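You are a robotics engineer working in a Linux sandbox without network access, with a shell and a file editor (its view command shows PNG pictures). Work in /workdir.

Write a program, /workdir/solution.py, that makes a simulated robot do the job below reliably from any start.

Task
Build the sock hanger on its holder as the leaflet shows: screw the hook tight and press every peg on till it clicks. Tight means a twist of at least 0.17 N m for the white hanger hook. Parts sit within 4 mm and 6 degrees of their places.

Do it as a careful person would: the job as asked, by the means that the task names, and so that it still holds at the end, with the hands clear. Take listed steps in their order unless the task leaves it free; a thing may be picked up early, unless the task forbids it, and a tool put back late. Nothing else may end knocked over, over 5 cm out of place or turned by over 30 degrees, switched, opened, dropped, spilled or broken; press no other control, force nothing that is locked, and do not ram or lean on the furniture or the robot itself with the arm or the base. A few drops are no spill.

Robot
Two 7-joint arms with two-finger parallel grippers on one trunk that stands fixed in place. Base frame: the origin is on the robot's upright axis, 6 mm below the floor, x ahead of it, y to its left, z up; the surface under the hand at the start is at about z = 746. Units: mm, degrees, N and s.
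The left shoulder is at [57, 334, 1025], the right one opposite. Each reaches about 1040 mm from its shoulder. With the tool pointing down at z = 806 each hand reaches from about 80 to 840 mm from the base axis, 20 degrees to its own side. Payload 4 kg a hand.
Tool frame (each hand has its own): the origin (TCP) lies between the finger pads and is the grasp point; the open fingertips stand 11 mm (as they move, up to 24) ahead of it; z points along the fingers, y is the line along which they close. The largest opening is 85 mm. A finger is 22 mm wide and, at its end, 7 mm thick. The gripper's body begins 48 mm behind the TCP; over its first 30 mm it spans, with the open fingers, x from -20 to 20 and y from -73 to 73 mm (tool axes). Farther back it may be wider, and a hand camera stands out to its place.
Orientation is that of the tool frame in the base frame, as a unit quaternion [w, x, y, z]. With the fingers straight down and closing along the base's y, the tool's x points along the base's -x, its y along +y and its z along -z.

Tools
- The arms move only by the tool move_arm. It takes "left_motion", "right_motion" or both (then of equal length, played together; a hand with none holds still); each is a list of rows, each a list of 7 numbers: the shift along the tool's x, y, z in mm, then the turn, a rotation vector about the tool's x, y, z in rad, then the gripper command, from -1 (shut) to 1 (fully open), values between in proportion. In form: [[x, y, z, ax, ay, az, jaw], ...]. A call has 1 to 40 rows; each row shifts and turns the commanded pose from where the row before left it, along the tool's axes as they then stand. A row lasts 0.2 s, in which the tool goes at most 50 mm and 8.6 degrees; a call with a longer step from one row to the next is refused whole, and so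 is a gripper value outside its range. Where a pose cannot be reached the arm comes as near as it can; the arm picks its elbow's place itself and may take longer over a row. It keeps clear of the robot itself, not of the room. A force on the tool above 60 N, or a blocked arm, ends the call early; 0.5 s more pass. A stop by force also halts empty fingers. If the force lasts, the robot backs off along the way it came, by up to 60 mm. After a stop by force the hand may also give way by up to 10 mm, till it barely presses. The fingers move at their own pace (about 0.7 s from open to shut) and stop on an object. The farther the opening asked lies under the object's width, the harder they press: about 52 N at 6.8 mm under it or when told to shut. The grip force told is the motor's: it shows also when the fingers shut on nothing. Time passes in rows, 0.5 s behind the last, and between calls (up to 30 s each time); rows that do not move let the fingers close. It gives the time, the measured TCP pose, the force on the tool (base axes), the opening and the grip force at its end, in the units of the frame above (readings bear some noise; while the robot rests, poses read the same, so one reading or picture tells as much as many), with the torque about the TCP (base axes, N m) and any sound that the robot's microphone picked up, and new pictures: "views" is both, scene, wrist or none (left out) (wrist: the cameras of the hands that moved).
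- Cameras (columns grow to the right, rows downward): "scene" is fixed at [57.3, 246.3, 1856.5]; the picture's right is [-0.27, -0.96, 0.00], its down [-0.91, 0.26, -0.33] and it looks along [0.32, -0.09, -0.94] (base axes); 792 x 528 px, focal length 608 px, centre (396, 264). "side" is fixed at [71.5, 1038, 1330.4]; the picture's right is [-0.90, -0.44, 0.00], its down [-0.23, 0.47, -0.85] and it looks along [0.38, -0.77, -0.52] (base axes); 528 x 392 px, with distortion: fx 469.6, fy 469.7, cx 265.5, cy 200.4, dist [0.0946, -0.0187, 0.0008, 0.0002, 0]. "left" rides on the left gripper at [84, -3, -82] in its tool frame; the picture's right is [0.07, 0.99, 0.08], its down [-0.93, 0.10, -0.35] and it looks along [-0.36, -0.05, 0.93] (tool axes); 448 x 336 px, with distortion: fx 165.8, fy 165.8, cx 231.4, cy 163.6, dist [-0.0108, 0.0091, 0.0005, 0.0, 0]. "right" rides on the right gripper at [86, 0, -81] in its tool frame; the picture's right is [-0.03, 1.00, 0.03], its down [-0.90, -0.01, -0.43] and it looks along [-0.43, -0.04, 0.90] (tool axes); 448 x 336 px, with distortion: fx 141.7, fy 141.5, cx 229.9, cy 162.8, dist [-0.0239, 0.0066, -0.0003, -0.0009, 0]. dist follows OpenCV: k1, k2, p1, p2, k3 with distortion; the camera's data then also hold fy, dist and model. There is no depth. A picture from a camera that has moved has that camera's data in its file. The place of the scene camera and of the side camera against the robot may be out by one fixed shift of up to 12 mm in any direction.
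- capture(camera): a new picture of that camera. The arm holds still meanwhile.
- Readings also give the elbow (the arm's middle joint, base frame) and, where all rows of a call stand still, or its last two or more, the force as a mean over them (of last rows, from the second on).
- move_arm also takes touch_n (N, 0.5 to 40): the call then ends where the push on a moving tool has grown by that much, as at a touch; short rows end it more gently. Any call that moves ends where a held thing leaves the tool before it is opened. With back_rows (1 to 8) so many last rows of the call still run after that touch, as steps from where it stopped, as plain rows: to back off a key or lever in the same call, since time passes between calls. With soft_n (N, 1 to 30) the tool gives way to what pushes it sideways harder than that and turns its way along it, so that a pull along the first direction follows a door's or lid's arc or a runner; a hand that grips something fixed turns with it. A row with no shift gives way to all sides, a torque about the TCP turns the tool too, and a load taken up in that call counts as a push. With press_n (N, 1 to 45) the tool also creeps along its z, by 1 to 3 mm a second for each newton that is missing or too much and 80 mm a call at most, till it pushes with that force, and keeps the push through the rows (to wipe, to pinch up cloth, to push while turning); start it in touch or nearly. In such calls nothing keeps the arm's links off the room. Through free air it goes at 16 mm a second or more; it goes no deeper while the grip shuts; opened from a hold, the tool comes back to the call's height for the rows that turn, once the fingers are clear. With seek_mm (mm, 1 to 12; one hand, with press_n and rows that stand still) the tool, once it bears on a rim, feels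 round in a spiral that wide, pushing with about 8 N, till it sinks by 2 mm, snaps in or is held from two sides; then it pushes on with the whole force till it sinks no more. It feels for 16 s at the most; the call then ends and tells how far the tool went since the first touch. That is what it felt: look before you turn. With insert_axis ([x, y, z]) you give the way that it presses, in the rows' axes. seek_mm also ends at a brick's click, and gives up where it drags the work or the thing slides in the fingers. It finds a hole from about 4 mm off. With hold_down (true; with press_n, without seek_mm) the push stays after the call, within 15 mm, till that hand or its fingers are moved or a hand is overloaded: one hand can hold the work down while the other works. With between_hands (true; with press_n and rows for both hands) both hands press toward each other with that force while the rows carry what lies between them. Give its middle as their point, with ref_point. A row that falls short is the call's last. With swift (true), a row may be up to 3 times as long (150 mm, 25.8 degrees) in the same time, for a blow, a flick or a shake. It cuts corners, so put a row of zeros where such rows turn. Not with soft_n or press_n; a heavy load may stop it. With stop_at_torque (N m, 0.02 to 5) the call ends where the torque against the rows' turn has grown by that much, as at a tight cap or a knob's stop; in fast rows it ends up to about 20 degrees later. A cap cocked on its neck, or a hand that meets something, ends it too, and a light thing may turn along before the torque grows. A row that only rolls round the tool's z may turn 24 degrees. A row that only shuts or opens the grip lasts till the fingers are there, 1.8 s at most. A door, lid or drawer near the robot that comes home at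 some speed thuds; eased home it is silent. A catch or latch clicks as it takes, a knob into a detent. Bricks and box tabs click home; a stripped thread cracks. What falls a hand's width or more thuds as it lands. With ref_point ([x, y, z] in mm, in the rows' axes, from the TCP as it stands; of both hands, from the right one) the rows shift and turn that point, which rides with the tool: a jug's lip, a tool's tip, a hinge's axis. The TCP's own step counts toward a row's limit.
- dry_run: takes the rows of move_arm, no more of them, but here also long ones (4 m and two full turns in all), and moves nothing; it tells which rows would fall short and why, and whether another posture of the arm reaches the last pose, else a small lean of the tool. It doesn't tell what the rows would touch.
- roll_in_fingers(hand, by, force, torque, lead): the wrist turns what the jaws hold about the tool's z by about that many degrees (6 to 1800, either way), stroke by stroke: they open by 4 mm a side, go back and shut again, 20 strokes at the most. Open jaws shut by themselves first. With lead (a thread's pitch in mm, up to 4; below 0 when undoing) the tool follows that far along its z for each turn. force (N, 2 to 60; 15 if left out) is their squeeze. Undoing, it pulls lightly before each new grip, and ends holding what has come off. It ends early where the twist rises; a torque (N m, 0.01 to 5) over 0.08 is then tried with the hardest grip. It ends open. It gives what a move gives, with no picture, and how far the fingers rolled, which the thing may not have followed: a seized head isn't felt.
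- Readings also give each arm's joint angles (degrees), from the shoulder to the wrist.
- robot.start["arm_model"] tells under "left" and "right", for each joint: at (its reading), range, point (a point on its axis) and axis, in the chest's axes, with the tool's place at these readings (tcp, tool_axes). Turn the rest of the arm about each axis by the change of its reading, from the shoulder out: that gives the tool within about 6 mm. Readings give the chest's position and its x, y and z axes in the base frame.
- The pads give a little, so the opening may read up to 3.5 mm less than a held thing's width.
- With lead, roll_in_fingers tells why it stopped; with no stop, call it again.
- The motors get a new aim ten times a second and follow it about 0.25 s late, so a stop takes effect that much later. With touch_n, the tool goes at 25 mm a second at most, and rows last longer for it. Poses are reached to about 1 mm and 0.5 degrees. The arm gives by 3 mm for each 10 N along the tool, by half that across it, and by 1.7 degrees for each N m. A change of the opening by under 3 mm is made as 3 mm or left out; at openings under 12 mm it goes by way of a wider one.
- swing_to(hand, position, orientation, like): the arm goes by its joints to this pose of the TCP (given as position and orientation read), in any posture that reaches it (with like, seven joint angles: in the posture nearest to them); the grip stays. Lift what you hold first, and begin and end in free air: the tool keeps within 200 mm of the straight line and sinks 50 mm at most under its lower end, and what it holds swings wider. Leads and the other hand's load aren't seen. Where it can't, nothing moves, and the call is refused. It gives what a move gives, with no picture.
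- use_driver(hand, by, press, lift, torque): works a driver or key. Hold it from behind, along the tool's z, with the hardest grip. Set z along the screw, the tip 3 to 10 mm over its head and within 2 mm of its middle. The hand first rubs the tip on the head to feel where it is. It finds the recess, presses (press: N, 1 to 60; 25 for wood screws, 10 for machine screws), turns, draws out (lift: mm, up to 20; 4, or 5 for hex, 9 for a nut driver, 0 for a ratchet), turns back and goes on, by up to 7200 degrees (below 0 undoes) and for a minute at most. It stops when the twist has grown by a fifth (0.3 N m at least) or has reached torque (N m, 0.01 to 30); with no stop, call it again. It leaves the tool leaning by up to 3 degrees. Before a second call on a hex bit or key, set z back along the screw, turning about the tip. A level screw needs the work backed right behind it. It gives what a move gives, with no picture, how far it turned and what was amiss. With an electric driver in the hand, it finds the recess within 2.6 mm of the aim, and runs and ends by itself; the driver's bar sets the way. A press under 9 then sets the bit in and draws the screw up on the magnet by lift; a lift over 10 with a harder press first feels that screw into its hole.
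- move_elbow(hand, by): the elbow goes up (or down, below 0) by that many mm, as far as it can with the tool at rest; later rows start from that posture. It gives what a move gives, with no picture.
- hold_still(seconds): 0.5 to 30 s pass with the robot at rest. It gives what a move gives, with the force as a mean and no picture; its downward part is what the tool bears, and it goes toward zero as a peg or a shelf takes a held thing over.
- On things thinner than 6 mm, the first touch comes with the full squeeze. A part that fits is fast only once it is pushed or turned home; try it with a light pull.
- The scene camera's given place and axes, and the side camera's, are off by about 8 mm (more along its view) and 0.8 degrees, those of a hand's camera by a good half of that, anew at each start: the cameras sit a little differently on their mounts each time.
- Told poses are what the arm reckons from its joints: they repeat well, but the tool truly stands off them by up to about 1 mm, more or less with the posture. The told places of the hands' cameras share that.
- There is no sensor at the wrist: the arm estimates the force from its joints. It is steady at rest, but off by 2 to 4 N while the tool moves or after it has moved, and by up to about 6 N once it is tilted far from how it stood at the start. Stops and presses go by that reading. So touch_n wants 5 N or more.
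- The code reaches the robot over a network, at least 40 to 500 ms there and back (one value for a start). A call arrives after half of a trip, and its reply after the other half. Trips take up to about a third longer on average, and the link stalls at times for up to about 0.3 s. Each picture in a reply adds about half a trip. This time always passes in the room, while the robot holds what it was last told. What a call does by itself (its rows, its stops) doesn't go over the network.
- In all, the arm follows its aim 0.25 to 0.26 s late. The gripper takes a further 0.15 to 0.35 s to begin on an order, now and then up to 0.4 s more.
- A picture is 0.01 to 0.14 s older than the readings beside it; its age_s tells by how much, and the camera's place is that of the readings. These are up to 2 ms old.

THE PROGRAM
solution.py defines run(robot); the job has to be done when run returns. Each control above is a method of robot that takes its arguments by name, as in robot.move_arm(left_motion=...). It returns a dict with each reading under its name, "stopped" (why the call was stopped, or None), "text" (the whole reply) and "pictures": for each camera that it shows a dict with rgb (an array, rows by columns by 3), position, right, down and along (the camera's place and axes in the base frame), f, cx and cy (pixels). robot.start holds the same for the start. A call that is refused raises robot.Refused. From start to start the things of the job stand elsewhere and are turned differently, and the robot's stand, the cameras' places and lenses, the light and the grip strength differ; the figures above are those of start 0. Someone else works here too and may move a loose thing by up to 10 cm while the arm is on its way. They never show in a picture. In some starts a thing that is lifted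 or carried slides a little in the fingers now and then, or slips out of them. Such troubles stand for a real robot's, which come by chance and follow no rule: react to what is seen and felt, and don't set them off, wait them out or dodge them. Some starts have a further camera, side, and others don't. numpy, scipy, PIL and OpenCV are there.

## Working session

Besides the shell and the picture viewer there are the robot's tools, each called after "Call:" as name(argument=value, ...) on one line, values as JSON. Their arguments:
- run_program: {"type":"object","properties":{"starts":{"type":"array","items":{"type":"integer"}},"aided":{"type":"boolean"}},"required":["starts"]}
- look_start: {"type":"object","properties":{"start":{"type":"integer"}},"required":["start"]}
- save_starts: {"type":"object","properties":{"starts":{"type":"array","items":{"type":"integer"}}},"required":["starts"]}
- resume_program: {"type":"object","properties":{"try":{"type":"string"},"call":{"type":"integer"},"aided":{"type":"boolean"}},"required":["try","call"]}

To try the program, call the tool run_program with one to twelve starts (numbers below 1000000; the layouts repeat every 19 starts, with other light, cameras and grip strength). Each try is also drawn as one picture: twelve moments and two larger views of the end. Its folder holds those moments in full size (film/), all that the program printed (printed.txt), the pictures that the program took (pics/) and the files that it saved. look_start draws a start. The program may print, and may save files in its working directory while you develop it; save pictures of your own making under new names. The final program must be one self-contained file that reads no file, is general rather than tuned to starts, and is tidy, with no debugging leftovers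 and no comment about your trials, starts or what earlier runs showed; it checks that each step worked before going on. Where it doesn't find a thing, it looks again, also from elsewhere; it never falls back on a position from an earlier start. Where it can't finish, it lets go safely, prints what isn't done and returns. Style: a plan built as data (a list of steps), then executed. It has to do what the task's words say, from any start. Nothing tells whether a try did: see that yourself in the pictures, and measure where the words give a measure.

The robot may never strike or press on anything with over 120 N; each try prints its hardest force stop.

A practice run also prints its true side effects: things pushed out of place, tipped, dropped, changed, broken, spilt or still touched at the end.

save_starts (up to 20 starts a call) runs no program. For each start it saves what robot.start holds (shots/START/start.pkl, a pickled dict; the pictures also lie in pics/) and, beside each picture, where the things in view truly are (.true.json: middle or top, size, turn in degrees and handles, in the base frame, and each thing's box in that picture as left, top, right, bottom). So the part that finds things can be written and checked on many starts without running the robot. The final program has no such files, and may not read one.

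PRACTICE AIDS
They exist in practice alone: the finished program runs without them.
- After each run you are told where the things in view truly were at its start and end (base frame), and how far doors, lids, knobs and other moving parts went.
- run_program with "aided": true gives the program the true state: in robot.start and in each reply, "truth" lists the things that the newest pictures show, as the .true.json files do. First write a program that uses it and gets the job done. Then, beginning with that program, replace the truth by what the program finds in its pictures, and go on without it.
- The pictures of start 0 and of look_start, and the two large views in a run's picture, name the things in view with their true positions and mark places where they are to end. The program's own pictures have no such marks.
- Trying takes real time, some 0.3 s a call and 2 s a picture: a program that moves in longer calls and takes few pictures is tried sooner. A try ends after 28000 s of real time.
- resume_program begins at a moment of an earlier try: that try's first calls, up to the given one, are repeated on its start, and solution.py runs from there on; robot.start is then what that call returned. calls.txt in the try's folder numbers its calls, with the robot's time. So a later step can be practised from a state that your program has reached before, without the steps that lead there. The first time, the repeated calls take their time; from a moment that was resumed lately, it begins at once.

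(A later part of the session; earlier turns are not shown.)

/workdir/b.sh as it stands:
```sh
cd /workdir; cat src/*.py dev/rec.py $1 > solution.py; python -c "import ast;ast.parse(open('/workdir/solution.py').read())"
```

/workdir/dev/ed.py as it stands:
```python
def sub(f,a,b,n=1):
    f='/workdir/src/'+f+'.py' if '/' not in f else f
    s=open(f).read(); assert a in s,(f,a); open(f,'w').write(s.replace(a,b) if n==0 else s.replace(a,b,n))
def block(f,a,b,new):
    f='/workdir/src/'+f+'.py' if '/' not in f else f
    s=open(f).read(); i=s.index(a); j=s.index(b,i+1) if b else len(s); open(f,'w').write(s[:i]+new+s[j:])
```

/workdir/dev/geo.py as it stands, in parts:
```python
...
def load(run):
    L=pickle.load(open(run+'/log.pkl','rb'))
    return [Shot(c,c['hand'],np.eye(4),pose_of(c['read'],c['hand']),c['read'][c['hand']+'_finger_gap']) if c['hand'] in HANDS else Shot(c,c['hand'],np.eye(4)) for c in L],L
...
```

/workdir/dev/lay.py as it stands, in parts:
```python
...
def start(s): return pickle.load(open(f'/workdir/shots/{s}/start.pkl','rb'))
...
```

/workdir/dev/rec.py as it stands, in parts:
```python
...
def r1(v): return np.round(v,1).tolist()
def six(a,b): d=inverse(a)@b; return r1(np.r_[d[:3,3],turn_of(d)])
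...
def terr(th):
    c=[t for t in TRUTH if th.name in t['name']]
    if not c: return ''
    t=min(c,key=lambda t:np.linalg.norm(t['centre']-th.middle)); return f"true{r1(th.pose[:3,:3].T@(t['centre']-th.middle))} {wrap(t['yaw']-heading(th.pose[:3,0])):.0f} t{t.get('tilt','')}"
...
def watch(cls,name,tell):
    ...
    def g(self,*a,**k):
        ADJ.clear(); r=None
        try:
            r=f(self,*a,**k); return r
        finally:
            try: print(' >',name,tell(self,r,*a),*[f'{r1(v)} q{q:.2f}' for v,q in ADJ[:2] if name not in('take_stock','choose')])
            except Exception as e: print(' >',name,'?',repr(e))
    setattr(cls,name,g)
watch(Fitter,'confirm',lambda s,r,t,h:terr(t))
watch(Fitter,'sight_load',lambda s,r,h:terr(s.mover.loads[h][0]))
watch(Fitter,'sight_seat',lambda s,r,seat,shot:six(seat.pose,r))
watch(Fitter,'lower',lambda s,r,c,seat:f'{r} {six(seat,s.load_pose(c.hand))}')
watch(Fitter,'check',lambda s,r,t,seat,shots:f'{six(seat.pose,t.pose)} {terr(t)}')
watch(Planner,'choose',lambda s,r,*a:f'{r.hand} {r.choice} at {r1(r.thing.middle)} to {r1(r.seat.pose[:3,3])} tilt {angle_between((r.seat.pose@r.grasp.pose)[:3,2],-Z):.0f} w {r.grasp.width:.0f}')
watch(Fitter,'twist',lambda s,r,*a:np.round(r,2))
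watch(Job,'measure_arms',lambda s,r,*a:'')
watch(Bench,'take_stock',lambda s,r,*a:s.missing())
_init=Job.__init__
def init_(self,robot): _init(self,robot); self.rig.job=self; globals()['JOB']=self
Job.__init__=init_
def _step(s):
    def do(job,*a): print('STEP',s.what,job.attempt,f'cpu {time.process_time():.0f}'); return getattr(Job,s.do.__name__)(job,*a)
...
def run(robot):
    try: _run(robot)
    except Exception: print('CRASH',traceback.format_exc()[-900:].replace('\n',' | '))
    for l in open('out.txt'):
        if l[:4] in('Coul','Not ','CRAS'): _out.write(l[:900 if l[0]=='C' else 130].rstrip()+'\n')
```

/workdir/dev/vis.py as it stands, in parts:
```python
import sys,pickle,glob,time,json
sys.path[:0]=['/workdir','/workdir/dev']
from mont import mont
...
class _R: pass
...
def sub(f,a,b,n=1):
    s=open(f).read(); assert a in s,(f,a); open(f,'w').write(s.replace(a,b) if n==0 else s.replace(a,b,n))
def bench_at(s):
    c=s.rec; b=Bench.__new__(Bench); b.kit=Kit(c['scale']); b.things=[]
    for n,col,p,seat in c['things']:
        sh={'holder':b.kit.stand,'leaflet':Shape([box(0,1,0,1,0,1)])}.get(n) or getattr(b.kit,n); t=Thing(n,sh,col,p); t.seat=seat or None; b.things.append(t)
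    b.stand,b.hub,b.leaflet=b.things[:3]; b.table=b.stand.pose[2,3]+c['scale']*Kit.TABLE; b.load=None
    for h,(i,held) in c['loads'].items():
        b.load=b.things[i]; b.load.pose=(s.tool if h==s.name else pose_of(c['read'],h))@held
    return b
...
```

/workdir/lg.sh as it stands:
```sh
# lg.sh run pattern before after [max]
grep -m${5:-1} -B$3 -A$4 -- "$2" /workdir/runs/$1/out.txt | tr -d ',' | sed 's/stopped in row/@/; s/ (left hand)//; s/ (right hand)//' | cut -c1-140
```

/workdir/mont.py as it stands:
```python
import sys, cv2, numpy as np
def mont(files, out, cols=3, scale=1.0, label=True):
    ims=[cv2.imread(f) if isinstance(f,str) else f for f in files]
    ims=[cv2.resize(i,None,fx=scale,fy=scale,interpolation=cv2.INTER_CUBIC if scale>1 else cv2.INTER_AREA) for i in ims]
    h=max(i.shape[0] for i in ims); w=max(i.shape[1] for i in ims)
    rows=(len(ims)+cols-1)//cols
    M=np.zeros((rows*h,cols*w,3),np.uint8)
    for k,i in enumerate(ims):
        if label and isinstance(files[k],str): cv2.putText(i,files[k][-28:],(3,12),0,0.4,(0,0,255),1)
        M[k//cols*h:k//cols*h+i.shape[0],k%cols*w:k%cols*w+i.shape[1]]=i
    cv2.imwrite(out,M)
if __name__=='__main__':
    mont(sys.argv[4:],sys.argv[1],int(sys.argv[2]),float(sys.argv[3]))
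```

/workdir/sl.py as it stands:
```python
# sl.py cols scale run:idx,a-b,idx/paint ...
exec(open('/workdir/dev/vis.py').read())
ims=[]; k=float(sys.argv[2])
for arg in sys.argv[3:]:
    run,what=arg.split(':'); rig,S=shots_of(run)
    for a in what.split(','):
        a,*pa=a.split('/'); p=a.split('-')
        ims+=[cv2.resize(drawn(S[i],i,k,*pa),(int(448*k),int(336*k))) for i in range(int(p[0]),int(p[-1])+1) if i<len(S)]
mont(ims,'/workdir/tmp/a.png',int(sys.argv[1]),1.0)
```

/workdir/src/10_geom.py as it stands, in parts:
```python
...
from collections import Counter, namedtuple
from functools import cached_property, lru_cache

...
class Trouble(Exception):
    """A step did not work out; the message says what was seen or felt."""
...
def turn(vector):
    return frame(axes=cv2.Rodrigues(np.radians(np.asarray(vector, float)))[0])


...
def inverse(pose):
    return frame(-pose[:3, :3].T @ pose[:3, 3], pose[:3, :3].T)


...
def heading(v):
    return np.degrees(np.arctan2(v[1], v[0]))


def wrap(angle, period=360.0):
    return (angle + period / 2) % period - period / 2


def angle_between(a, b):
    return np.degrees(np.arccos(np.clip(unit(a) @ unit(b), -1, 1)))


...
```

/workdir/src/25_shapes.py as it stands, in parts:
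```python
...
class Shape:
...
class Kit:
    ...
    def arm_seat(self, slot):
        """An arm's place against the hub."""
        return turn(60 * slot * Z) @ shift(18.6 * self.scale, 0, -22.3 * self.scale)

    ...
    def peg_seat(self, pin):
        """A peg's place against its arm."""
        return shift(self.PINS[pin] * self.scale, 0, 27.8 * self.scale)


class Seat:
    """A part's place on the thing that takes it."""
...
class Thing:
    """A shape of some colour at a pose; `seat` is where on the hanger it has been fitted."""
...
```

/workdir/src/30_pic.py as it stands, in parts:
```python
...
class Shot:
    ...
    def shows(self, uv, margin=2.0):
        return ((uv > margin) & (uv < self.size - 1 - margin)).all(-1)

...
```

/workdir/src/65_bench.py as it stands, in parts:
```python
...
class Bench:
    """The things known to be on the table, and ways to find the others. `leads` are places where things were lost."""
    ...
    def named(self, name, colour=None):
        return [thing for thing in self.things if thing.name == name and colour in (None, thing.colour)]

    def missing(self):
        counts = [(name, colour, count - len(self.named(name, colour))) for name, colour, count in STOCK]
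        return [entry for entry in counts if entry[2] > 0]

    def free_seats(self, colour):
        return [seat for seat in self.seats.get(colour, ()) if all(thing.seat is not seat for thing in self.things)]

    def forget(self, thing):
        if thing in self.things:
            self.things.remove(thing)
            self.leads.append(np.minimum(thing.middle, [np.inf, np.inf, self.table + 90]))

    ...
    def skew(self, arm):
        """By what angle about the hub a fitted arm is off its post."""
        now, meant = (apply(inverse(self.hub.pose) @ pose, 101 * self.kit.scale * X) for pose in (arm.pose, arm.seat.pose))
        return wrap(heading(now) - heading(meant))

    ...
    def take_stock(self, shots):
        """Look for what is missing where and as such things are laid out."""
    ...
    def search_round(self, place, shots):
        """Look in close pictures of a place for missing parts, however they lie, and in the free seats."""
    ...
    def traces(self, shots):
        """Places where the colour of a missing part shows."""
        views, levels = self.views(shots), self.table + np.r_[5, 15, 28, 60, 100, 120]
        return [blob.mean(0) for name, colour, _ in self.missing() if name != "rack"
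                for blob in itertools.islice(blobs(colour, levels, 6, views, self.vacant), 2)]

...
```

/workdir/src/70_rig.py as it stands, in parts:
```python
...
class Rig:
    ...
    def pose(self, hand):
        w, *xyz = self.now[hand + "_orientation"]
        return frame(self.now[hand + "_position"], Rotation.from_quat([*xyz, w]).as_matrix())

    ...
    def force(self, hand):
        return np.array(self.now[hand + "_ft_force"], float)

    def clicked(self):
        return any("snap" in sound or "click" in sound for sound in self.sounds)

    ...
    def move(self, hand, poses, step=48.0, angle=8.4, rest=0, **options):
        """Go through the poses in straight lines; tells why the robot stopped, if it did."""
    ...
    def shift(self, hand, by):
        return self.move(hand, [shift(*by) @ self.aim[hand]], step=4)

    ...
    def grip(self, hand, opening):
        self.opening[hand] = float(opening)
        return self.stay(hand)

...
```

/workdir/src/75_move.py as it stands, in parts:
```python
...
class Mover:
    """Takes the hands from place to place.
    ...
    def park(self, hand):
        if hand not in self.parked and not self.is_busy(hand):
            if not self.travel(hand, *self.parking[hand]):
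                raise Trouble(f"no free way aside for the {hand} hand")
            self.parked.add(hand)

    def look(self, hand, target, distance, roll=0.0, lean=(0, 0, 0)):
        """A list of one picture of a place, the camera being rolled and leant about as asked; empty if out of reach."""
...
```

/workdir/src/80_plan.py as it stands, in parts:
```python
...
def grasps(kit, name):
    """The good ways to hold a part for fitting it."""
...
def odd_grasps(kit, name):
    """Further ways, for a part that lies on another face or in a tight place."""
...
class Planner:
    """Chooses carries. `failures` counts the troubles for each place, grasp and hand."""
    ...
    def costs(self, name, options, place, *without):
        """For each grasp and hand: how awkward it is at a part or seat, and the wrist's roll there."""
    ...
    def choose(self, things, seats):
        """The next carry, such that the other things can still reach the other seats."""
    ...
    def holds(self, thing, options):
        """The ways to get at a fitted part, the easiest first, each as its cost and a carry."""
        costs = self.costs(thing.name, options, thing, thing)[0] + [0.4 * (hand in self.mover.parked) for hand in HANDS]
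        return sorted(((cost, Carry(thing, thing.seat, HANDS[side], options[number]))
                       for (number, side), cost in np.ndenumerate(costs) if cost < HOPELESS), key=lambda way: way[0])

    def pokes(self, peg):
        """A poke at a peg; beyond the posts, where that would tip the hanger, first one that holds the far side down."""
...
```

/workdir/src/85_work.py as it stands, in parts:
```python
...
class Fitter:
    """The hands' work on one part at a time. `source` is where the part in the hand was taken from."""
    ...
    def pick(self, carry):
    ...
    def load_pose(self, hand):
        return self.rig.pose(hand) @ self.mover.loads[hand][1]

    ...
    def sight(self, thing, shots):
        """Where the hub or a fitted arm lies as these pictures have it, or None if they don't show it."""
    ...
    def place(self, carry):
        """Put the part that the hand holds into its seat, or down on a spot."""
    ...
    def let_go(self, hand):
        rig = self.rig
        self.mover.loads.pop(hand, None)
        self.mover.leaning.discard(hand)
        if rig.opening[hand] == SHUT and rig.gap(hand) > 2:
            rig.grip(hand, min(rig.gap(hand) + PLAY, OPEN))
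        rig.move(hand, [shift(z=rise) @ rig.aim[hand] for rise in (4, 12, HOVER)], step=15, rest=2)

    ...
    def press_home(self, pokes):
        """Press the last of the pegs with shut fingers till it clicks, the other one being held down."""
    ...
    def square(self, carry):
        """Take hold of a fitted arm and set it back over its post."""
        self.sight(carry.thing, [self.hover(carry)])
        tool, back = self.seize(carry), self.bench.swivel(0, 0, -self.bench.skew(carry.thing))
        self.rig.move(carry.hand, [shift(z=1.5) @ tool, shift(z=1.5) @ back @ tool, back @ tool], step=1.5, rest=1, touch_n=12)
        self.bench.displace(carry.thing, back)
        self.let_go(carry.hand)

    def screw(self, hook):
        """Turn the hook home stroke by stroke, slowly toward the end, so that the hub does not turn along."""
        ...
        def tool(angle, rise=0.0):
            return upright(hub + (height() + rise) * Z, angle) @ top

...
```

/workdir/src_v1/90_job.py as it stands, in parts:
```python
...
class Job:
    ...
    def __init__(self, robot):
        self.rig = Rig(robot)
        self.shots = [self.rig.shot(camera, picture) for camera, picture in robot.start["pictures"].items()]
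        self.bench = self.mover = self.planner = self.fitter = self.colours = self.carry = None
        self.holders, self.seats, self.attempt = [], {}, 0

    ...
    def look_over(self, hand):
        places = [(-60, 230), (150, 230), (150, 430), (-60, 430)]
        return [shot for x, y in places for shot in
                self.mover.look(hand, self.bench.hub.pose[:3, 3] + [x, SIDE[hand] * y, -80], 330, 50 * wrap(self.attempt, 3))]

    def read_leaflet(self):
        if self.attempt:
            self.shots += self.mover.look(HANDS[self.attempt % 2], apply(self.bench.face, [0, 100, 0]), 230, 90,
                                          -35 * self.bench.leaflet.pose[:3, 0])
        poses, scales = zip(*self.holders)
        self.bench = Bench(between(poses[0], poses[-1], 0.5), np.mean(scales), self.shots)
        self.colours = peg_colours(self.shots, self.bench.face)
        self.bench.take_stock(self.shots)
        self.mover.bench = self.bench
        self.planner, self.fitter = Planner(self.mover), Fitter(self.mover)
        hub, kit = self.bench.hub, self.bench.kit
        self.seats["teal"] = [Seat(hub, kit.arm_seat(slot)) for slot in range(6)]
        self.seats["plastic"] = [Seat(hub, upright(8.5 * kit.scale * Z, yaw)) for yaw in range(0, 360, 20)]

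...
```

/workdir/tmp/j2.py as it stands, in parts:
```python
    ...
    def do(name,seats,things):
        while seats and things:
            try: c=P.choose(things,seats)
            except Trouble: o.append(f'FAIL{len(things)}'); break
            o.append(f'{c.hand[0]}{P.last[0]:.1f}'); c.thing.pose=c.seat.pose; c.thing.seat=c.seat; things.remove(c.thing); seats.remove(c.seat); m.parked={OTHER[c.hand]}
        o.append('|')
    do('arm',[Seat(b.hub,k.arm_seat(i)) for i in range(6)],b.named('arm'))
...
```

```bash
cd /workdir && python - <<'E'
import sys; sys.path.insert(0,'/workdir/dev')
from ed import *
sub('90_job','''self.colours = self.carry = None
        self.holders, self.seats, self.attempt = [], {}, 0''','''self.colours = None
        self.holders, self.carries, self.attempt = [], [], 0''')
block('90_job','        self.mover.bench = self.bench\n',None,'''        self.bench.leads += self.bench.traces(self.shots)
        self.mover.bench = self.bench
        self.planner, self.fitter = Planner(self.mover), Fitter(self.mover)

    def inspect(self, place):
        """Search close pictures of a place from all sides."""
        shots = []
        for hand in sorted(HANDS, key=lambda hand: -SIDE[hand] * place[1]):
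            if len(shots) < 3:
                self.rig.grip(hand, OPEN)
                home = heading(self.rig.arms[hand].shoulder - place)
                for bearing in np.r_[-115, -40, 40, 115] + 15 * wrap(self.attempt, 3):
                    shots += self.mover.look(hand, place, 240, bearing, 38 * turn((home + bearing) * Z)[:3, 0])
        if shots:
            self.bench.search_round(place, shots)

    def follow_leads(self):
        leads, self.bench.leads, done = self.bench.leads, [], []
        for lead in leads:
            if self.bench.missing() and all(np.linalg.norm(lead - other) > 90 for other in done):
                self.inspect(lead)
                done.append(lead)

    def find_parts(self):
        """Look for what is missing: where it was lost, then all over the table, then wherever its colour shows."""
        bench, shots = self.bench, []
        self.follow_leads()
        for hand in sorted(HANDS, key=self.mover.parked.__contains__):
            if bench.missing():
                self.rig.grip(hand, OPEN)
                shots += self.look_over(hand)
                if shots:
                    bench.take_stock(shots)
        if shots:
            bench.leads += bench.traces(shots)
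            self.follow_leads()
        if bench.missing():
            raise Trouble("not found: " + ", ".join(f"{count} {name}" for name, _, count in bench.missing()))

    def fit(self, name, colour, count):
        """Carry parts of a kind to their seats till `count` of them are there."""
        for _ in range(8):
            self.find_parts()
            things = self.bench.named(name, colour)
            loose = [thing for thing in things if not thing.seat]
            if len(things) - len(loose) >= count:
                return
            self.carries = [self.planner.choose(loose, self.bench.free_seats(colour))]
            self.fitter.pick(*self.carries)
            self.fitter.place(*self.carries)
            self.carries = []
        raise Trouble(f"the {name} does not get to its seat")

    def screw_hook(self):
        if self.attempt:
            for hook in self.bench.named("hook"):
                self.bench.forget(hook)
        self.fit("hook", "plastic", 1)
        self.fitter.screw(*self.bench.named("hook"))

    def square_hanger(self):
        """Screwing and pressing turn the hanger a little on its holder: set the arms back over the posts."""
        bench, arms = self.bench, self.bench.named("arm")
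        for _ in range(4):
            hand = min(HANDS, key=self.mover.parked.__contains__) if self.attempt < 2 else HANDS[self.attempt % 2]
            self.rig.grip(hand, OPEN)
            shots = [shot for roll in (60, -60) for shot in self.mover.look(hand, bench.hub.pose[:3, 3], 270, roll + 15 * self.attempt)]
            if not shots or sum(self.fitter.sight(arm, shots) is None for arm in arms) > 2:
                raise Trouble("the arms are not seen in their places")
            worst = max(arms, key=lambda arm: abs(bench.skew(arm)))
            if abs(bench.skew(worst)) < 1.4 or not (ways := self.planner.holds(worst, grasps(bench.kit, "arm"))):
                return
            self.carries = [ways[0][1]]
            self.fitter.square(*self.carries)
            self.carries = []

    def fit_peg(self, pin, count):
        bench, colour = self.bench, self.colours[pin]
        bench.seats.setdefault(colour, [Seat(arm, bench.kit.peg_seat(pin)) for arm in bench.named("arm")])
        self.fit("peg", colour, count)
        for peg in bench.named("peg", colour):
            if peg.seat and not peg.seat.clicked:
                self.carries = self.planner.pokes(peg)
                self.fitter.press_home(self.carries)
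                self.carries = []

    def withdraw(self):
        for hand in HANDS if self.mover else ():
            self.mover.park(hand)

    def recover(self):
        """After trouble: put back what is still held, and bring the hands clear, the one that presses harder first."""
        rig, mover, fitter = self.rig, self.mover, self.fitter
        if not fitter:
            return
        for thing, seat, hand, grasp in self.carries:
            self.planner.failures.update([(thing, grasp, hand), (seat, grasp, hand)])
            if hand in mover.loads:
                thing.pose = fitter.load_pose(hand)
                rig.move(hand, [shift(z=LIFT[thing.name]) @ rig.aim[hand]], step=12)
                if rig.gap(hand) > 2:
                    fitter.place(Carry(thing, fitter.source, hand, grasp))
                else:
                    self.bench.forget(thing)
        self.carries = []
        for hand in sorted(set(HANDS) - mover.parked, key=lambda hand: -rig.force(hand)[2]):
            fitter.let_go(hand)

    def set_down(self):
        """Lower what could not be put back onto whatever is below it."""
        for hand in list(self.mover.loads) if self.mover else ():
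            self.rig.move(hand, [shift(z=-400) @ self.rig.aim[hand]], step=5, touch_n=6)
            self.fitter.let_go(hand)


Step = namedtuple("Step", "what do arguments", defaults=[()])
ATTEMPTS = 5

PLAN = [
    Step("find the holder", Job.find_holder),
    *(Step(f"look round with the {hand} hand", Job.survey, (hand,)) for hand in HANDS),
    Step("read the leaflet", Job.read_leaflet),
    Step("find all parts", Job.find_parts),
    *(Step(f"fit arm {count}", Job.fit, ("arm", "teal", count)) for count in range(1, 7)),
    Step("set the hook on the hub", Job.fit, ("hook", "plastic", 1)),
    Step("screw the hook tight", Job.screw_hook),
    Step("square the hanger for the inner pegs", Job.square_hanger),
    *(Step(f"press on inner peg {count}", Job.fit_peg, (0, count)) for count in range(1, 7)),
    Step("square the hanger for the outer pegs", Job.square_hanger),
    *(Step(f"press on outer peg {count}", Job.fit_peg, (1, count)) for count in range(1, 7)),
    Step("leave the hanger square on its holder", Job.square_hanger),
    Step("take the hands away", Job.withdraw),
]
GIVING_UP = [Job.recover, Job.set_down, Job.withdraw]


def run(robot):
    job = Job(robot)
    for number, step in enumerate(PLAN):
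        for job.attempt in range(ATTEMPTS):
            try:
                if job.attempt:
                    job.recover()
                step.do(job, *step.arguments)
                break
            except (Trouble, robot.Refused) as trouble:
                print(f"Could not {step.what} yet: {trouble}")
        else:
            for action in GIVING_UP:
                with suppress(Trouble, robot.Refused):
                    action(job)
            print("Not done: " + "; ".join(step.what for step in PLAN[number:]))
            return
    print("The hanger is built.")
''')
sub('10_geom','from functools','from contextlib import suppress\nfrom functools')
f='/workdir/dev/rec.py'
block(f,"watch(Fitter,'confirm'","watch(Bench",'''watch(Fitter,'confirm',lambda s,r,t,h:terr(t))
watch(Fitter,'sight_load',lambda s,r,h:(setattr(s.mover.loads[h][0],'pose',r.tool@s.mover.loads[h][1]),terr(s.mover.loads[h][0]))[1])
watch(Fitter,'sight',lambda s,r,t,shots:f'skew {s.bench.skew(t):.1f} {terr(t)}' if t.name=='arm' else '')
watch(Fitter,'lower',lambda s,r,c,seat:f'{r} {six(seat,s.load_pose(c.hand))}')
watch(Fitter,'check',lambda s,r,t,shots:f'{terr(t)}')
watch(Fitter,'press',lambda s,r,h,most:f'{most} {s.rig.clicked()} {r1(r)}')
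def tell(r): return f'{r.hand} at {r1(r.thing.middle)} to {r1(r.seat.pose[:3,3])} {r.seat.parent.name} tilt {angle_between((r.seat.pose@r.grasp.pose)[:3,2],-Z):.0f} w {r.grasp.width:.0f}'
watch(Planner,'choose',lambda s,r,*a:tell(r))
watch(Planner,'pokes',lambda s,r,*a:' | '.join(map(tell,r)))
watch(Fitter,'twist',lambda s,r,*a:f'{r[0]:.0f} {r[1]:.2f}')
watch(Bench,'search_round',lambda s,r,*a:f'{r1(a[0])} {s.missing()} {s.things[-1].name} {terr(s.things[-1])} {s.things[-1].seat is not None}')
''')
sub(f,"ADJ[:2] if name not in('take_stock','choose')","ADJ[:3] if name not in('take_stock','choose','search_round')")
sub(f,"('Coul','Not ','CRAS')","('Coul','Not ','CRAS','The ')")
sub(f,"l[:900 if l[0]=='C' else 130]","l[:900 if l[1]=='R' else 130]")
f='/workdir/dev/vis.py'
sub(f,"b.load=None\n","b.load=None; b.leads=[]; b.used=[t.middle for t in b.things[3:]]; b.seats={}\n")
f='/workdir/tmp/j2.py'
block(f,"            o.append(f'{c.hand[0]}{P.last","        o.append('|')","""            o.append(f'{c.hand[0]}{angle_between((c.seat.pose@c.grasp.pose)[:3,2],-Z):.0f}'+'o'*(c.grasp not in grasps(k,name))); c.thing.pose=c.seat.pose; m.parked={OTHER[c.hand]}
            if c.seat.parent is b.stand: o.append('spot'); continue
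            c.thing.seat=c.seat; things.remove(c.thing); seats.remove(c.seat)
            if name=='peg':
                try: o[-1]+='('+','.join(f'{p.hand[0]}{angle_between((p.seat.pose@p.grasp.pose)[:3,2],-Z):.0f}' for p in P.pokes(c.thing))+')'
                except Trouble: o[-1]+='(NOPOKE)'
                c.seat.clicked=True
""")
E
export OMP_NUM_THREADS=1; (timeout 570 python tmp/j2.py 0 > tmp/o0.txt 2>&1 &  timeout 570 python tmp/j2.py 1 > tmp/o1.txt 2>&1; wait); cat tmp/o0.txt tmp/o1.txt | cut -c1-260
```

```text
0 53s l0 r0 l0 l0 l0 l0 | l48 | l0(l0) l0(l0) l0(l0) l0(l0) r0(r0) r0(r0) | r0(r24,l0) r0(l0,r0) r0(l0,r0) l0(r0,l0) l0(l0,r24) l0(r0,l0) |
2 57s l0 l0 r0 l0 l12 l0 | l72 | l0(l0) l34(l0) l12(l0) l12(l0) l0(l0) r0(r0) | r0(l0,r0) r12(l0,r0) r0(r0,l0) r0(r0,l0) r0(r0,l0) l12(l0,r0) |
4 54s r36 l12 l0 l0 l0 l0 | l72 | l12(l0) l12(l0) l0(l0) r0(r0) r0(r0) r0(r0) | r12(r0,l0) r0(l0,r24) r0(l0,r0) r0(l0,r0) l0(r0,l0) l0(l0,r24) |
6 55s r12 r0 r0 r0 r0 l12 | r12 | r0(r0) r0(r0) r0(r0) r0(r0) r0(r0) r0(r0) | r0(r24,l0) r0(r0,l0) r0(r0,l0) r0(l0,r0) r0(l0,r0) r0(l0,r0) |
8 53s l0 l12 r0 r0 l0 l12 | l72 | l0(l0) r0(r0) r0(r0) r0(r0) r0(r0) r0(r0) | r0(l0,r24) r12(r0,l0) r0(r0,l0) r12(r24,l0) r0(l0,r0) r0(l0,r0) |
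10 54s r12 r0 r0 l12 l0 l0 | l48 | l0(l0) l12(l0) r0(r0) r0(r0) r0(r0) r0(r0) | r12(r0,l0) r0(r0,l0) r0(l0,r0) r0(l0,r0) r0(l0,r0) l0(r24,l0) |
12 51s l0 r0 l0 l12 l0 l0 | r36 | r0(r0) r0(r0) r0(r0) l0(l0) l0(l0) l0(l0) | l0(l24,r0) l0(r0,l0) l0(l0,r0) l0(r24,l0) l0(r0,l0) r0(l0,r0) |
14 41s r0 l24 l12 l0 l12 l0 | l24 | l12(l24) l0(l0) r24(r24) r12(r0) r12(r0) r12(r24) | r12(r24,l0) r24(l24,r24) r12(l0,r24) r24(r0,l24) r0(l24,r0) l0(r0,l0) |
16 54s r0 r0 r24 l0 l0 l0 | r36 | r12(r0) r0(r0) r0(r0) l0(l0) l0(l0) l0(l0) | l0(r0,l0) l0(r0,l0) l0(l0,r0) l0(r0,l0) r0(l0,r0) r0(l0,r0) |
18 53s l0 r12 r12 l0 l0 l0 | r84 | r0(r0) r0(r0) r0(r0) l0(l0) l0(l0) l0(l0) | l0(r0,l0) l12(l24,r0) l0(l24,r0) l0(r0,l0) l0(l0,r0) r0(l0,r0) |
1 46s r0 r0 l0 l12 l0 l0 | r36 | r12(l24) r12(r24) l24(l0) l0(l0) l12(l0) l12(r0) | l24(l24,r0) l12(r0,l0) l24(r0,l0) l24(r0,l38) r12(l0,r24) r0(l0,r0) |
3 54s r36 l0 l24 l12 l0 l0 | l48 | l0(l0) l0(l0) l0(l0) l0(l0) l0(l0) r0(r0) | r0(l0,r24) r0(l0,r24) r0(l0,r0) l0(r0,l0) l0(r0,l0) l0(l0,r0) |
5 58s l0 l0 r0 r12 l0 l0 | l48 | l12(l0) r0(r0) r0(r0) r0(r0) r0(r0) r0(r0) | r0(l0,r0) r0(l0,r0) r0(r0,l0) r0(r0,l0) r0(l0,r0) r0(r0,l0) |
7 54s r0 r12 r12 r0 l0 l0 | l60 | l0(l0) l0(l0) r0(r0) r0(r0) r0(r0) r0(r0) | r0(r0,l0) r0(r0,l0) r12(l0,r0) r0(l0,r0) r0(l0,r0) l0(l0,r24) |
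9 54s r24 r36 r12 r0 r0 l0 | l48 | l12(l0) l12(l0) l0(l0) r0(r0) r0(r0) r0(r0) | r12(l0,r0) r0(r0,l0) r0(r0,l0) r0(l0,r0) r0(l0,r0) l0(r0,l0) |
11 52s l0 l0 l0 l0 l0 l0 | l0 | l0(l0) l0(l0) r0(r0) r12(l0) r0(r0) r0(r0) | r0(r0,l0) r0(l0,r24) r0(l0,r0) r0(l0,r0) l12(r0,l24) l0(r0,l0) |
13 42s r0 r0 r0 l24 l0 l12 | r48 | r36(r0) r12(r24) r12(l24) r0(r0) l12(r0) l0(l0) | l24(r0,l24) l12(l24,r0) l0(r0,l0) l0(r24,l0) r24(l0,r24) r0(l0,r0) |
15 54s r0 r12 r0 r0 l0 l0 | r24 | r0(r0) r0(r0) l0(l0) l0(l0) l0(l0) l0(l0) | l0(r0,l0) l0(r0,l0) l0(l0,r0) l0(r0,l0) l0(l0,r0) r0(l0,r0) |
17 55s r12 l24 l0 l12 l0 l0 | FAIL1 | l0(l0) l0(l0) l0(l0) r0(r0) r0(r0) r0(r0) | r0(r0,l0) r0(r24,l0) l0(r0,l0) l0(l0,r0) l0(l0,r0) l0(l0,r0) |
```

```bash
cd /workdir && sh b.sh
cat > tmp/j3.py <<'E'
exec(open('dev/vis.py').read())
from lay import start
s=17; L=pickle.load(open(f'tmp/lay1.pkl','rb'))[s]
r=_R(); r.start=start(s); rig=Rig(r)
find_leaflet=lambda *a:(Thing('leaflet',Shape(L['card'][0],1,10),'white',L['card'][1]),None)
b=Bench(L['hub'],L['sc'],[]); k=b.kit
hook=Thing('hook',k.hook,'plastic',L['hook']); b.things+=[hook]+[Thing('peg',k.peg,'pink',p) for p in L['pegs']]
m=Mover(rig,b); P=Planner(m); print(inverse(b.hub.pose)@hook.pose, b.hub.pose[:3,3], hook.pose[:3,3])
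for rep in range(2):
    for o in (grasps(k,'hook'),odd_grasps(k,'hook')): print(len(o),np.round(P.costs('hook',o,hook,hook)[0].min(1)).astype(int))
    b.things+=[Thing('arm',k.arm,'teal',b.hub.pose@k.arm_seat(i)) for i in range(6)]
print([len(odd_grasps(k,n)) for n in('arm','peg')])
E
OMP_NUM_THREADS=1 python tmp/j3.py; python -c "
import cv2;m=cv2.imread('/workdir/shots/17/pics/000_scene.png');cv2.imwrite('/workdir/tmp/a.png',m)"
```

```text
[[   0.07   -0.16   -0.98  151.31]
 [  -0.01   -0.99    0.16 -166.46]
 [  -1.      0.     -0.07  -79.6 ]
 [   0.      0.      0.      1.  ]] [448.64  48.28 863.5 ] [ 340.52 -148.98  783.91]
30 [ 32  32  31  30  37  37  35 100 100 100 100 100 100 100 100  29  29  28   1  30  32  33 100 100 100 100 100 100 100 100]
16 [ 29   3 100 100 100 100 100 100 100 100  31   5 100 100 100 100]
30 [ 36  33  36  35  37  37  35 100 100 100 100 100 100 100 100  33  30  28  27  34  37  39 100 100 100 100 100 100 100 100]
16 [ 33  31 100 100 100 100 100 100 100 100  35  33 100 100 100 100]
[20, 20]
```

Call:
run_program(starts=[28,20,22], aided=true)

```text
start 28: the program ran to its end; ended at 1892 s after 870 calls; force stops 0; side effects: none; picture: runs/021_start28/film.png
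truly, at the start (base frame, mm): teal hanger arm middle [387.0, 174.0, 746.0], turned -9.0 degrees; teal hanger arm middle [408.0, 397.0, 746.0], turned 152.0 degrees; teal hanger arm middle [249.0, 352.0, 746.0], turned 103.0 degrees; teal hanger arm middle [286.0, 98.0, 746.0], turned 175.0 degrees; teal hanger arm middle [559.0, -44.0, 746.0], turned -93.0 degrees; teal hanger arm middle [551.0, 134.0, 746.0], turned -115.0 degrees; white hanger hook middle [362.0, 270.0, 768.0], turned -14.0 degrees; pink sock peg middle [562.0, -231.0, 784.0], turned -128.0 degrees; pink sock peg middle [360.0, -373.0, 784.0], turned -58.0 degrees; pink sock peg middle [302.0, -283.0, 784.0], turned -58.0 degrees; pink sock peg middle [331.0, -328.0, 784.0], turned -58.0 degrees; pink sock peg middle [286.0, -357.0, 784.0], turned -58.0 degrees; pink sock peg middle [314.0, -402.0, 784.0], turned -58.0 degrees; yellow sock peg middle [257.0, -311.0, 784.0], turned -58.0 degrees; yellow sock peg middle [530.0, -273.0, 784.0], turned -128.0 degrees; yellow sock peg middle [497.0, -316.0, 784.0], turned -128.0 degrees
truly, at the end (base frame, mm): teal hanger arm middle [480.0, -93.0, 841.0], turned -31.0 degrees; teal hanger arm middle [482.0, -7.0, 841.0], turned 28.0 degrees; teal hanger arm middle [407.0, 38.0, 841.0], turned 89.0 degrees; teal hanger arm middle [332.0, -5.0, 841.0], turned 149.0 degrees; teal hanger arm middle [406.0, -135.0, 841.0], turned -90.0 degrees; teal hanger arm middle [331.0, -91.0, 841.0], turned -151.0 degrees; white hanger hook middle [406.0, -48.0, 908.0], turned -66.0 degrees; pink sock peg middle [401.0, -147.0, 814.0], turned -88.0 degrees; pink sock peg middle [412.0, 49.0, 814.0], turned 89.0 degrees; pink sock peg middle [325.0, 5.0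, 814.0], turned 149.0 degrees; pink sock peg middle [319.0, -92.0, 814.0], turned -152.0 degrees; pink sock peg middle [487.0, -103.0, 814.0], turned -31.0 degrees; pink sock peg middle [494.0, -6.0, 814.0], turned 29.0 degrees; yellow sock peg middle [527.0, -127.0, 814.0], turned -32.0 degrees; yellow sock peg middle [401.0, -193.0, 814.0], turned -89.0 degrees; yellow sock peg middle [413.0, 96.0, 814.0], turned 95.0 degrees
Could not fit arm 3 yet: the arm or a thing near it is not where it was seen
Could not fit arm 6 yet: no free way for the right hand
Could not fit arm 6 yet: no free way for the right hand
Could not square the hanger for the inner pegs yet: no free way for the left hand
The hanger is built.

start 20: the program ran to its end; ended at 1049 s after 426 calls; force stops 0; side effects: none; picture: runs/021_start20/film.png
truly, at the start (base frame, mm): teal hanger arm middle [552.0, 155.0, 761.0], turned 10.0 degrees; teal hanger arm middle [485.0, 270.0, 761.0], turned 25.0 degrees; teal hanger arm middle [709.0, 191.0, 761.0], turned -4.0 degrees; teal hanger arm middle [469.0, -156.0, 761.0], turned -52.0 degrees; teal hanger arm middle [434.0, 351.0, 761.0], turned 96.0 degrees; teal hanger arm middle [502.0, 502.0, 761.0], turned 145.0 degrees; white hanger hook middle [703.0, -226.0, 781.0], turned -95.0 degrees; pink sock peg middle [756.0, 352.0, 797.0], turned -97.0 degrees; pink sock peg middle [794.0, 244.0, 797.0], turned -97.0 degrees; pink sock peg middle [750.0, 301.0, 797.0], turned -97.0 degrees; pink sock peg middle [536.0, -371.0, 797.0], turned -90.0 degrees; pink sock peg middle [743.0, 250.0, 797.0], turned -97.0 degrees; pink sock peg middle [534.0, -269.0, 797.0], turned -90.0 degrees; yellow sock peg middle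 [483.0, -270.0, 797.0], turned -89.0 degrees; yellow sock peg middle [807.0, 345.0, 797.0], turned -96.0 degrees; yellow sock peg middle [484.0, -322.0, 797.0], turned -89.0 degrees
truly, at the end (base frame, mm): teal hanger arm middle [685.0, -48.0, 851.0], turned -31.0 degrees; teal hanger arm middle [613.0, 76.0, 851.0], turned 90.0 degrees; teal hanger arm middle [685.0, 36.0, 851.0], turned 31.0 degrees; teal hanger arm middle [614.0, -89.0, 851.0], turned -90.0 degrees; teal hanger arm middle [543.0, 36.0, 851.0], turned 149.0 degrees; teal hanger arm middle [543.0, -49.0, 851.0], turned -149.0 degrees; white hanger hook middle [614.0, -6.0, 916.0], turned 101.0 degrees; pink sock peg middle [756.0, 352.0, 797.0], turned -97.0 degrees; pink sock peg middle [794.0, 244.0, 797.0], turned -97.0 degrees; pink sock peg middle [750.0, 301.0, 797.0], turned -97.0 degrees; pink sock peg middle [697.0, 37.0, 825.0], turned 30.0 degrees; pink sock peg middle [743.0, 250.0, 797.0], turned -97.0 degrees; pink sock peg middle [639.0, -45.0, 771.0], turned 26.0 degrees; yellow sock peg middle [482.0, -270.0, 797.0], turned -88.0 degrees; yellow sock peg middle [807.0, 345.0, 797.0], turned -96.0 degrees; yellow sock peg middle [483.0, -322.0, 797.0], turned -88.0 degrees
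Could not press on inner peg 2 yet: the right hand was stopped: stopped in row 1 (right hand): the held thing left the tool; the c
Could not press on inner peg 2 yet: no hand can take the loose peg to a free seat
Could not press on inner peg 2 yet: no hand can take the loose peg to a free seat
Could not press on inner peg 2 yet: no hand can take the loose peg to a free seat
Could not press on inner peg 2 yet: no hand can take the loose peg to a free seat
Not done: press on inner peg 2; press on inner peg 3; press on inner peg 4; press on inner peg 5; press on inner peg 6; square the

start 22: the program ran to its end; ended at 1395 s after 597 calls; force stops 0; side effects: none; picture: runs/021_start22/film.png
truly, at the start (base frame, mm): teal hanger arm middle [311.0, 13.0, 749.0], turned -64.0 degrees; teal hanger arm middle [396.0, 347.0, 749.0], turned 71.0 degrees; teal hanger arm middle [262.0, 401.0, 749.0], turned 133.0 degrees; teal hanger arm middle [516.0, 259.0, 749.0], turned -45.0 degrees; teal hanger arm middle [605.0, 331.0, 749.0], turned 97.0 degrees; teal hanger arm middle [555.0, 489.0, 749.0], turned -24.0 degrees; white hanger hook middle [574.0, -42.0, 769.0], turned 83.0 degrees; pink sock peg middle [318.0, 644.0, 784.0], turned -139.0 degrees; pink sock peg middle [313.0, 573.0, 784.0], turned -139.0 degrees; pink sock peg middle [280.0, 611.0, 784.0], turned -139.0 degrees; pink sock peg middle [337.0, -203.0, 784.0], turned -60.0 degrees; pink sock peg middle [243.0, 578.0, 784.0], turned -139.0 degrees; pink sock peg middle [311.0, -160.0, 784.0], turned -60.0 degrees; yellow sock peg middle [351.0, 606.0, 784.0], turned -138.0 degrees; yellow sock peg middle [328.0, -92.0, 784.0], turned -59.0 degrees; yellow sock peg middle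 [286.0, -117.0, 784.0], turned -59.0 degrees
truly, at the end (base frame, mm): teal hanger arm middle [472.0, 93.0, 837.0], turned -29.0 degrees; teal hanger arm middle [472.0, 173.0, 837.0], turned 31.0 degrees; teal hanger arm middle [332.0, 171.0, 837.0], turned 151.0 degrees; teal hanger arm middle [404.0, 51.0, 837.0], turned -89.0 degrees; teal hanger arm middle [402.0, 212.0, 837.0], turned 90.0 degrees; teal hanger arm middle [334.0, 90.0, 837.0], turned -149.0 degrees; white hanger hook middle [403.0, 132.0, 900.0], turned -75.0 degrees; pink sock peg middle [325.0, 180.0, 812.0], turned 151.0 degrees; pink sock peg middle [407.0, 223.0, 812.0], turned 90.0 degrees; pink sock peg middle [483.0, 174.0, 812.0], turned 30.0 degrees; pink sock peg middle [479.0, 83.0, 812.0], turned -29.0 degrees; pink sock peg middle [322.0, 89.0, 812.0], turned -149.0 degrees; pink sock peg middle [400.0, 41.0, 812.0], turned -90.0 degrees; yellow sock peg middle [407.0, 266.0, 811.0], turned 91.0 degrees; yellow sock peg middle [285.0, 66.0, 811.0], turned -149.0 degrees; yellow sock peg middle [521.0, 196.0, 811.0], turned 31.0 degrees
Could not square the hanger for the inner pegs yet: the left hand was stopped: stopped in row 11 (left hand): the force on the too
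The hanger is built.
```

```bash
cd /workdir; sh lg.sh 021_start20 "Could not press on inner peg 2" 22 40 | cut -c1-150
```

```text
 > press 48.0 True [5.9 2.8 29.9]
  957 move r [698  39 906] err [-5.6 -2.4 -28.5] 1.9 F[-3.4 -1.8 1.4] Tz 0.08 gap 19.2 
  958 move r [692  37 878] err [0.2 -0.2 -2.0] 0.5 F[-0.4 -1.5 -1.1] Tz -0.01 gap 35.1 
  960 move r [692  37 921] err [-0.4 0.2 0.3] 0.1 F[-0.1 1.8 -1.8] Tz -0.1 gap 35.1 
  pic 61 place
 > sight skew 0.9 true[0.9 -0.3 -1.3] -0 t0 [0.2 0.5 0.6] q0.98
 > check true[1.3 -0.3 -0.7] -1 t0 [0.2 0.5 0.6] q0.98
STEP press on inner peg 2 0 cpu 54
 > choose right at [533.0 -269.5 797.2] to [693.5 -52.4 868.4] arm tilt 12 w 19
  963 move r [692  37 921] err [-0.3 0.1 0.1] 0.1 F[-0.1 1.9 -1.9] Tz -0.1 gap 35.1 
  964 move r [692  37 956] err [-0.4 -0.2 0.6] 0.1 F[-0.2 -1.8 -0.1] Tz 0.05 gap 35.1 
  964-971 swing r [ 535 -266  894] by 111 dq 2 err 0.6 gap 35.1 [15 33 0 92 14 58 -112] 
  pic 62 hover
 > confirm true[0.5 0.2 -0.2] 1 t0 [-1.0 -0.9 0.0 -0.0 -0.1 -2.0] q1.00
  974 move r [ 536 -265  849] err [0.8 -0.2 -0.3] 0.4 F[-0.9 -0.6 1.2] Tz 0.06 gap 35.1 touch_n=9 
  976 move r [ 536 -265  849] err [0.0 -0.1 0.2] 0.0 F[-0.7 -0.6 1.6] Tz 0.06 gap 19.5 
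  977 move r [ 536 -265  874] err [-0.1 -0.2 0.4] 0.2 F[0.0 0.2 -1.8] Tz -0.03 gap 19.5 
  978 move r [ 536 -265  949] err [-0.2 0.2 0.1] 0.2 F[-1.2 0.2 -1.8] Tz 0.0 gap 19.5 
  979 move r [ 535 -265  985] err [0.1 0.3 0.5] 0.2 F[-1.2 -2.0 -1.2] Tz 0.15 gap 19.5 
  979-983 swing r [689 -53 978] by 50 dq 1 err 0.6 gap 19.5 [28 53 0 36 11 84 -59] 
  985 move r [687 -57 902] err [-0.1 -0.7 0.1] 0.2 F[-1.3 -3.1 -0.3] Tz 0.13 gap 19.5 
  986 move r [689 -53 892] err [-1.8 -4.2 7.7] 0.2 F[-1.1 -1.5 1.0] Tz 0.08 gap 0.0 @ 1: the held thin
Could not press on inner peg 2 yet: the right hand was stopped: @ 1: the held thing left the tool; the commanded pose is now the measured on
  988 move r [ 688  -57 1000] err [-0.8 0.1 0.0] 0.1 F[-0.6 -0.9 -1.1] Tz 0.07 gap 0.0 
  990 move r [ 687  -57 1045] err [0.3 0.1 -0.6] 0.1 F[-1.1 -1.7 -3.3] Tz 0.13 gap 0.0 
STEP press on inner peg 2 1 cpu 55
  992 move r [ 687  -57 1044] err [0.2 0.0 -0.4] 0.1 F[-1.0 -1.7 -3.4] Tz 0.13 gap 84.9 
  992-997 swing r [ 588   33 1023] by 78 dq 2 err 0.7 gap 84.9 [53 48 0 51 41 86 -135] 
  998 move r [588  33 988] err [-0.8 0.6 0.6] 0.1 F[0.7 -0.2 1.2] Tz 0.17 gap 84.9 
  pic 63 look
  999 move r [ 587   33 1023] err [-0.4 0.0 0.5] 0.2 F[1.5 -1.9 -1.9] Tz 0.02 gap 84.9 
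  999-1003 swing r [561 -71 996] by 65 dq 0 err 0.3 gap 84.9 [42 19 0 116 85 28 -118] 
  1004 move r [561 -71 926] err [0.5 -0.2 -0.0] 0.3 F[0.1 -2.2 2.2] Tz 0.41 gap 84.9 
  pic 64 look
  1006 move r [561 -71 996] err [-0.4 0.5 0.2] 0.4 F[0.3 -0.4 -1.0] Tz 0.21 gap 84.9 
  1006-1012 swing r [ 584 -227  908] by 109 dq 0 err 0.7 gap 84.9 [20 31 0 94 21 46 -9] 
  1012-1019 swing r [ 669 -169  950] by 109 dq 2 err 0.7 gap 84.9 [-3 43 0 73 -42 64 100] 
  pic 65 look
  1019-1023 swing r [ 709 -147  968] by 56 dq 3 err 0.6 gap 84.9 [2 54 0 43 -32 84 155] 
  pic 66 look
 > search_round [689.1 -61.4 840.6] [] peg true[-6.0 -4.4 -0.6] 87 t85 False
 > choose ? AttributeError("'NoneType' object has no attribute 'hand'")
Could not press on inner peg 2 yet: no hand can take the loose peg to a free seat
  1029 move r [ 709 -146 1012] err [-0.5 -0.8 0.5] 0.0 F[-0.9 -0.6 -0.6] Tz -0.02 gap 84.9 
STEP press on inner peg 2 2 cpu 60
 > choose ? AttributeError("'NoneType' object has no attribute 'hand'")
Could not press on inner peg 2 yet: no hand can take the loose peg to a free seat
  1033 move r [ 709 -147 1058] err [0.2 -0.6 -0.2] 0.0 F[-1.1 -1.6 -1.2] Tz -0.01 gap 84.9 
STEP press on inner peg 2 3 cpu 62
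 > choose ? AttributeError("'NoneType' object has no attribute 'hand'")
Could not press on inner peg 2 yet: no hand can take the loose peg to a free seat
  1039 move r [ 709 -147 1103] err [-1.4 -0.3 -0.8] 0.3 F[-1.6 -1.2 -1.8] Tz -0.1 gap 84.9 
STEP press on inner peg 2 4 cpu 64
 > choose ? AttributeError("'NoneType' object has no attribute 'hand'")
Could not press on inner peg 2 yet: no hand can take the loose peg to a free seat
  1042 move r [ 707 -147 1147] err [-0.1 0.0 -44.8] 0.0 F[-1.6 -1.1 -1.8] Tz -0.11 gap 84.9 
  1042-1049 swing r [ 400 -470 1146] by 114 dq 1 err 0.7 gap 84.9 [-23 7 0 80 0 92 23] 
Not done: press on inner peg 2; press on inner peg 3; press on inner peg 4; press on inner peg 5; press on inner peg 6; square the hanger fo
```

```bash
cd /workdir && python sl.py 2 1.3 021_start20:63-66; sh lg.sh 021_start20 "STEP press on inner peg 1" 0 50 | tail -32 | cut -c1-120; grep -c "" runs/021_start20/calls.txt; tail -32 runs/021_start20/calls.txt | head -8 | cut -c1-250
```

```text
  940 move r [692  36 879] err [-0.3 -0.4 0.5] 0.3 F[-1.3 -0.4 -3.0] Tz 0.12 gap 19.2 touch_n=10 
  941 move r [692  35 877] err [0.3 0.2 1.7] 0.1 F[-1.7 -0.6 -0.4] Tz 0.12 gap 19.2 
  942 move r [692  35 877] err [0.3 0.2 1.9] 0.3 F[-1.7 -0.4 1.5] Tz 0.11 gap 19.2 
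  943 move r [692  35 877] err [0.5 0.2 2.0] 0.1 F[-2.1 -0.8 3.7] Tz 0.12 gap 19.2 
  944 move r [692  35 877] err [0.5 0.3 1.9] 0.1 F[-1.1 0.5 6.6] Tz 0.16 gap 19.2 
  945 move r [692  36 877] err [-0.0 -0.4 1.7] 0.2 F[-1.1 -0.4 8.9] Tz 0.16 gap 19.2 
  946 move r [692  35 877] err [0.2 0.2 2.0] 0.2 F[-2.5 -0.6 11.1] Tz 0.17 gap 19.2 
  947 move r [691  35 877] err [0.6 0.2 1.9] 0.2 F[-2.4 0.3 13.1] Tz 0.06 gap 19.2 
  948 move r [691  36 876] err [0.7 -0.0 2.0] 0.2 F[-3.2 -0.2 15.4] Tz 0.08 gap 19.2 
  948 move r [691  36 876] err [0.8 0.2 1.9] 0.2 F[-1.6 0.6 18.0] Tz 0.05 gap 19.2 
  949 move r [692  36 876] err [0.2 0.1 2.0] 0.1 F[-2.0 0.2 20.2] Tz 0.05 gap 19.2 
  950 move r [692  36 876] err [0.4 0.1 1.9] 0.3 F[-2.1 0.9 21.9] Tz 0.07 gap 19.2 
  951 move r [691  36 876] err [0.4 0.4 2.1] 0.1 F[-3.6 0.0 24.5] Tz 0.05 gap 19.2 
  952 move r [691  36 876] err [0.8 0.5 1.9] 0.2 F[-1.6 -0.1 24.5] Tz 0.09 gap 19.2 
  953 move r [692  36 876] err [0.2 0.6 2.0] 0.2 F[-3.2 -0.3 27.0] Tz 0.09 gap 19.2 
  954 move r [691  36 876] err [0.5 0.6 1.8] 0.3 F[0.1 1.9 28.6] Tz 0.1 gap 19.2 
  955 move r [692  37 876] err [-0.5 -0.4 1.2] 0.2 F[-0.9 0.3 29.5] Tz 0.12 gap 19.2  heard: snap
 > press 48.0 True [5.9 2.8 29.9]
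  957 move r [698  39 906] err [-5.6 -2.4 -28.5] 1.9 F[-3.4 -1.8 1.4] Tz 0.08 gap 19.2 
  958 move r [692  37 878] err [0.2 -0.2 -2.0] 0.5 F[-0.4 -1.5 -1.1] Tz -0.01 gap 35.1 
  960 move r [692  37 921] err [-0.4 0.2 0.3] 0.1 F[-0.1 1.8 -1.8] Tz -0.1 gap 35.1 
  pic 61 place
 > sight skew 0.9 true[0.9 -0.3 -1.3] -0 t0 [0.2 0.5 0.6] q0.98
 > check true[1.3 -0.3 -0.7] -1 t0 [0.2 0.5 0.6] q0.98
STEP press on inner peg 2 0 cpu 54
 > choose right at [533.0 -269.5 797.2] to [693.5 -52.4 868.4] arm tilt 12 w 19
  963 move r [692  37 921] err [-0.3 0.1 0.1] 0.1 F[-0.1 1.9 -1.9] Tz -0.1 gap 35.1 
  964 move r [692  37 956] err [-0.4 -0.2 0.6] 0.1 F[-0.2 -1.8 -0.1] Tz 0.05 gap 35.1 
  964-971 swing r [ 535 -266  894] by 111 dq 2 err 0.6 gap 35.1 [15 33 0 92 14 58 -112] 
  pic 62 hover
 > confirm true[0.5 0.2 -0.2] 1 t0 [-1.0 -0.9 0.0 -0.0 -0.1 -2.0] q1.00
  974 move r [ 536 -265  849] err [0.8 -0.2 -0.3] 0.4 F[-0.9 -0.6 1.2] Tz 0.06 gap 35.1 touch_n=9 
426
395 964.3 s move_arm
396 970.8 s swing_to
397 971.0 s capture
398 974.0 s move_arm
399 975.5 s move_arm
400 977.0 s move_arm
401 978.3 s move_arm
402 979.3 s move_arm
```

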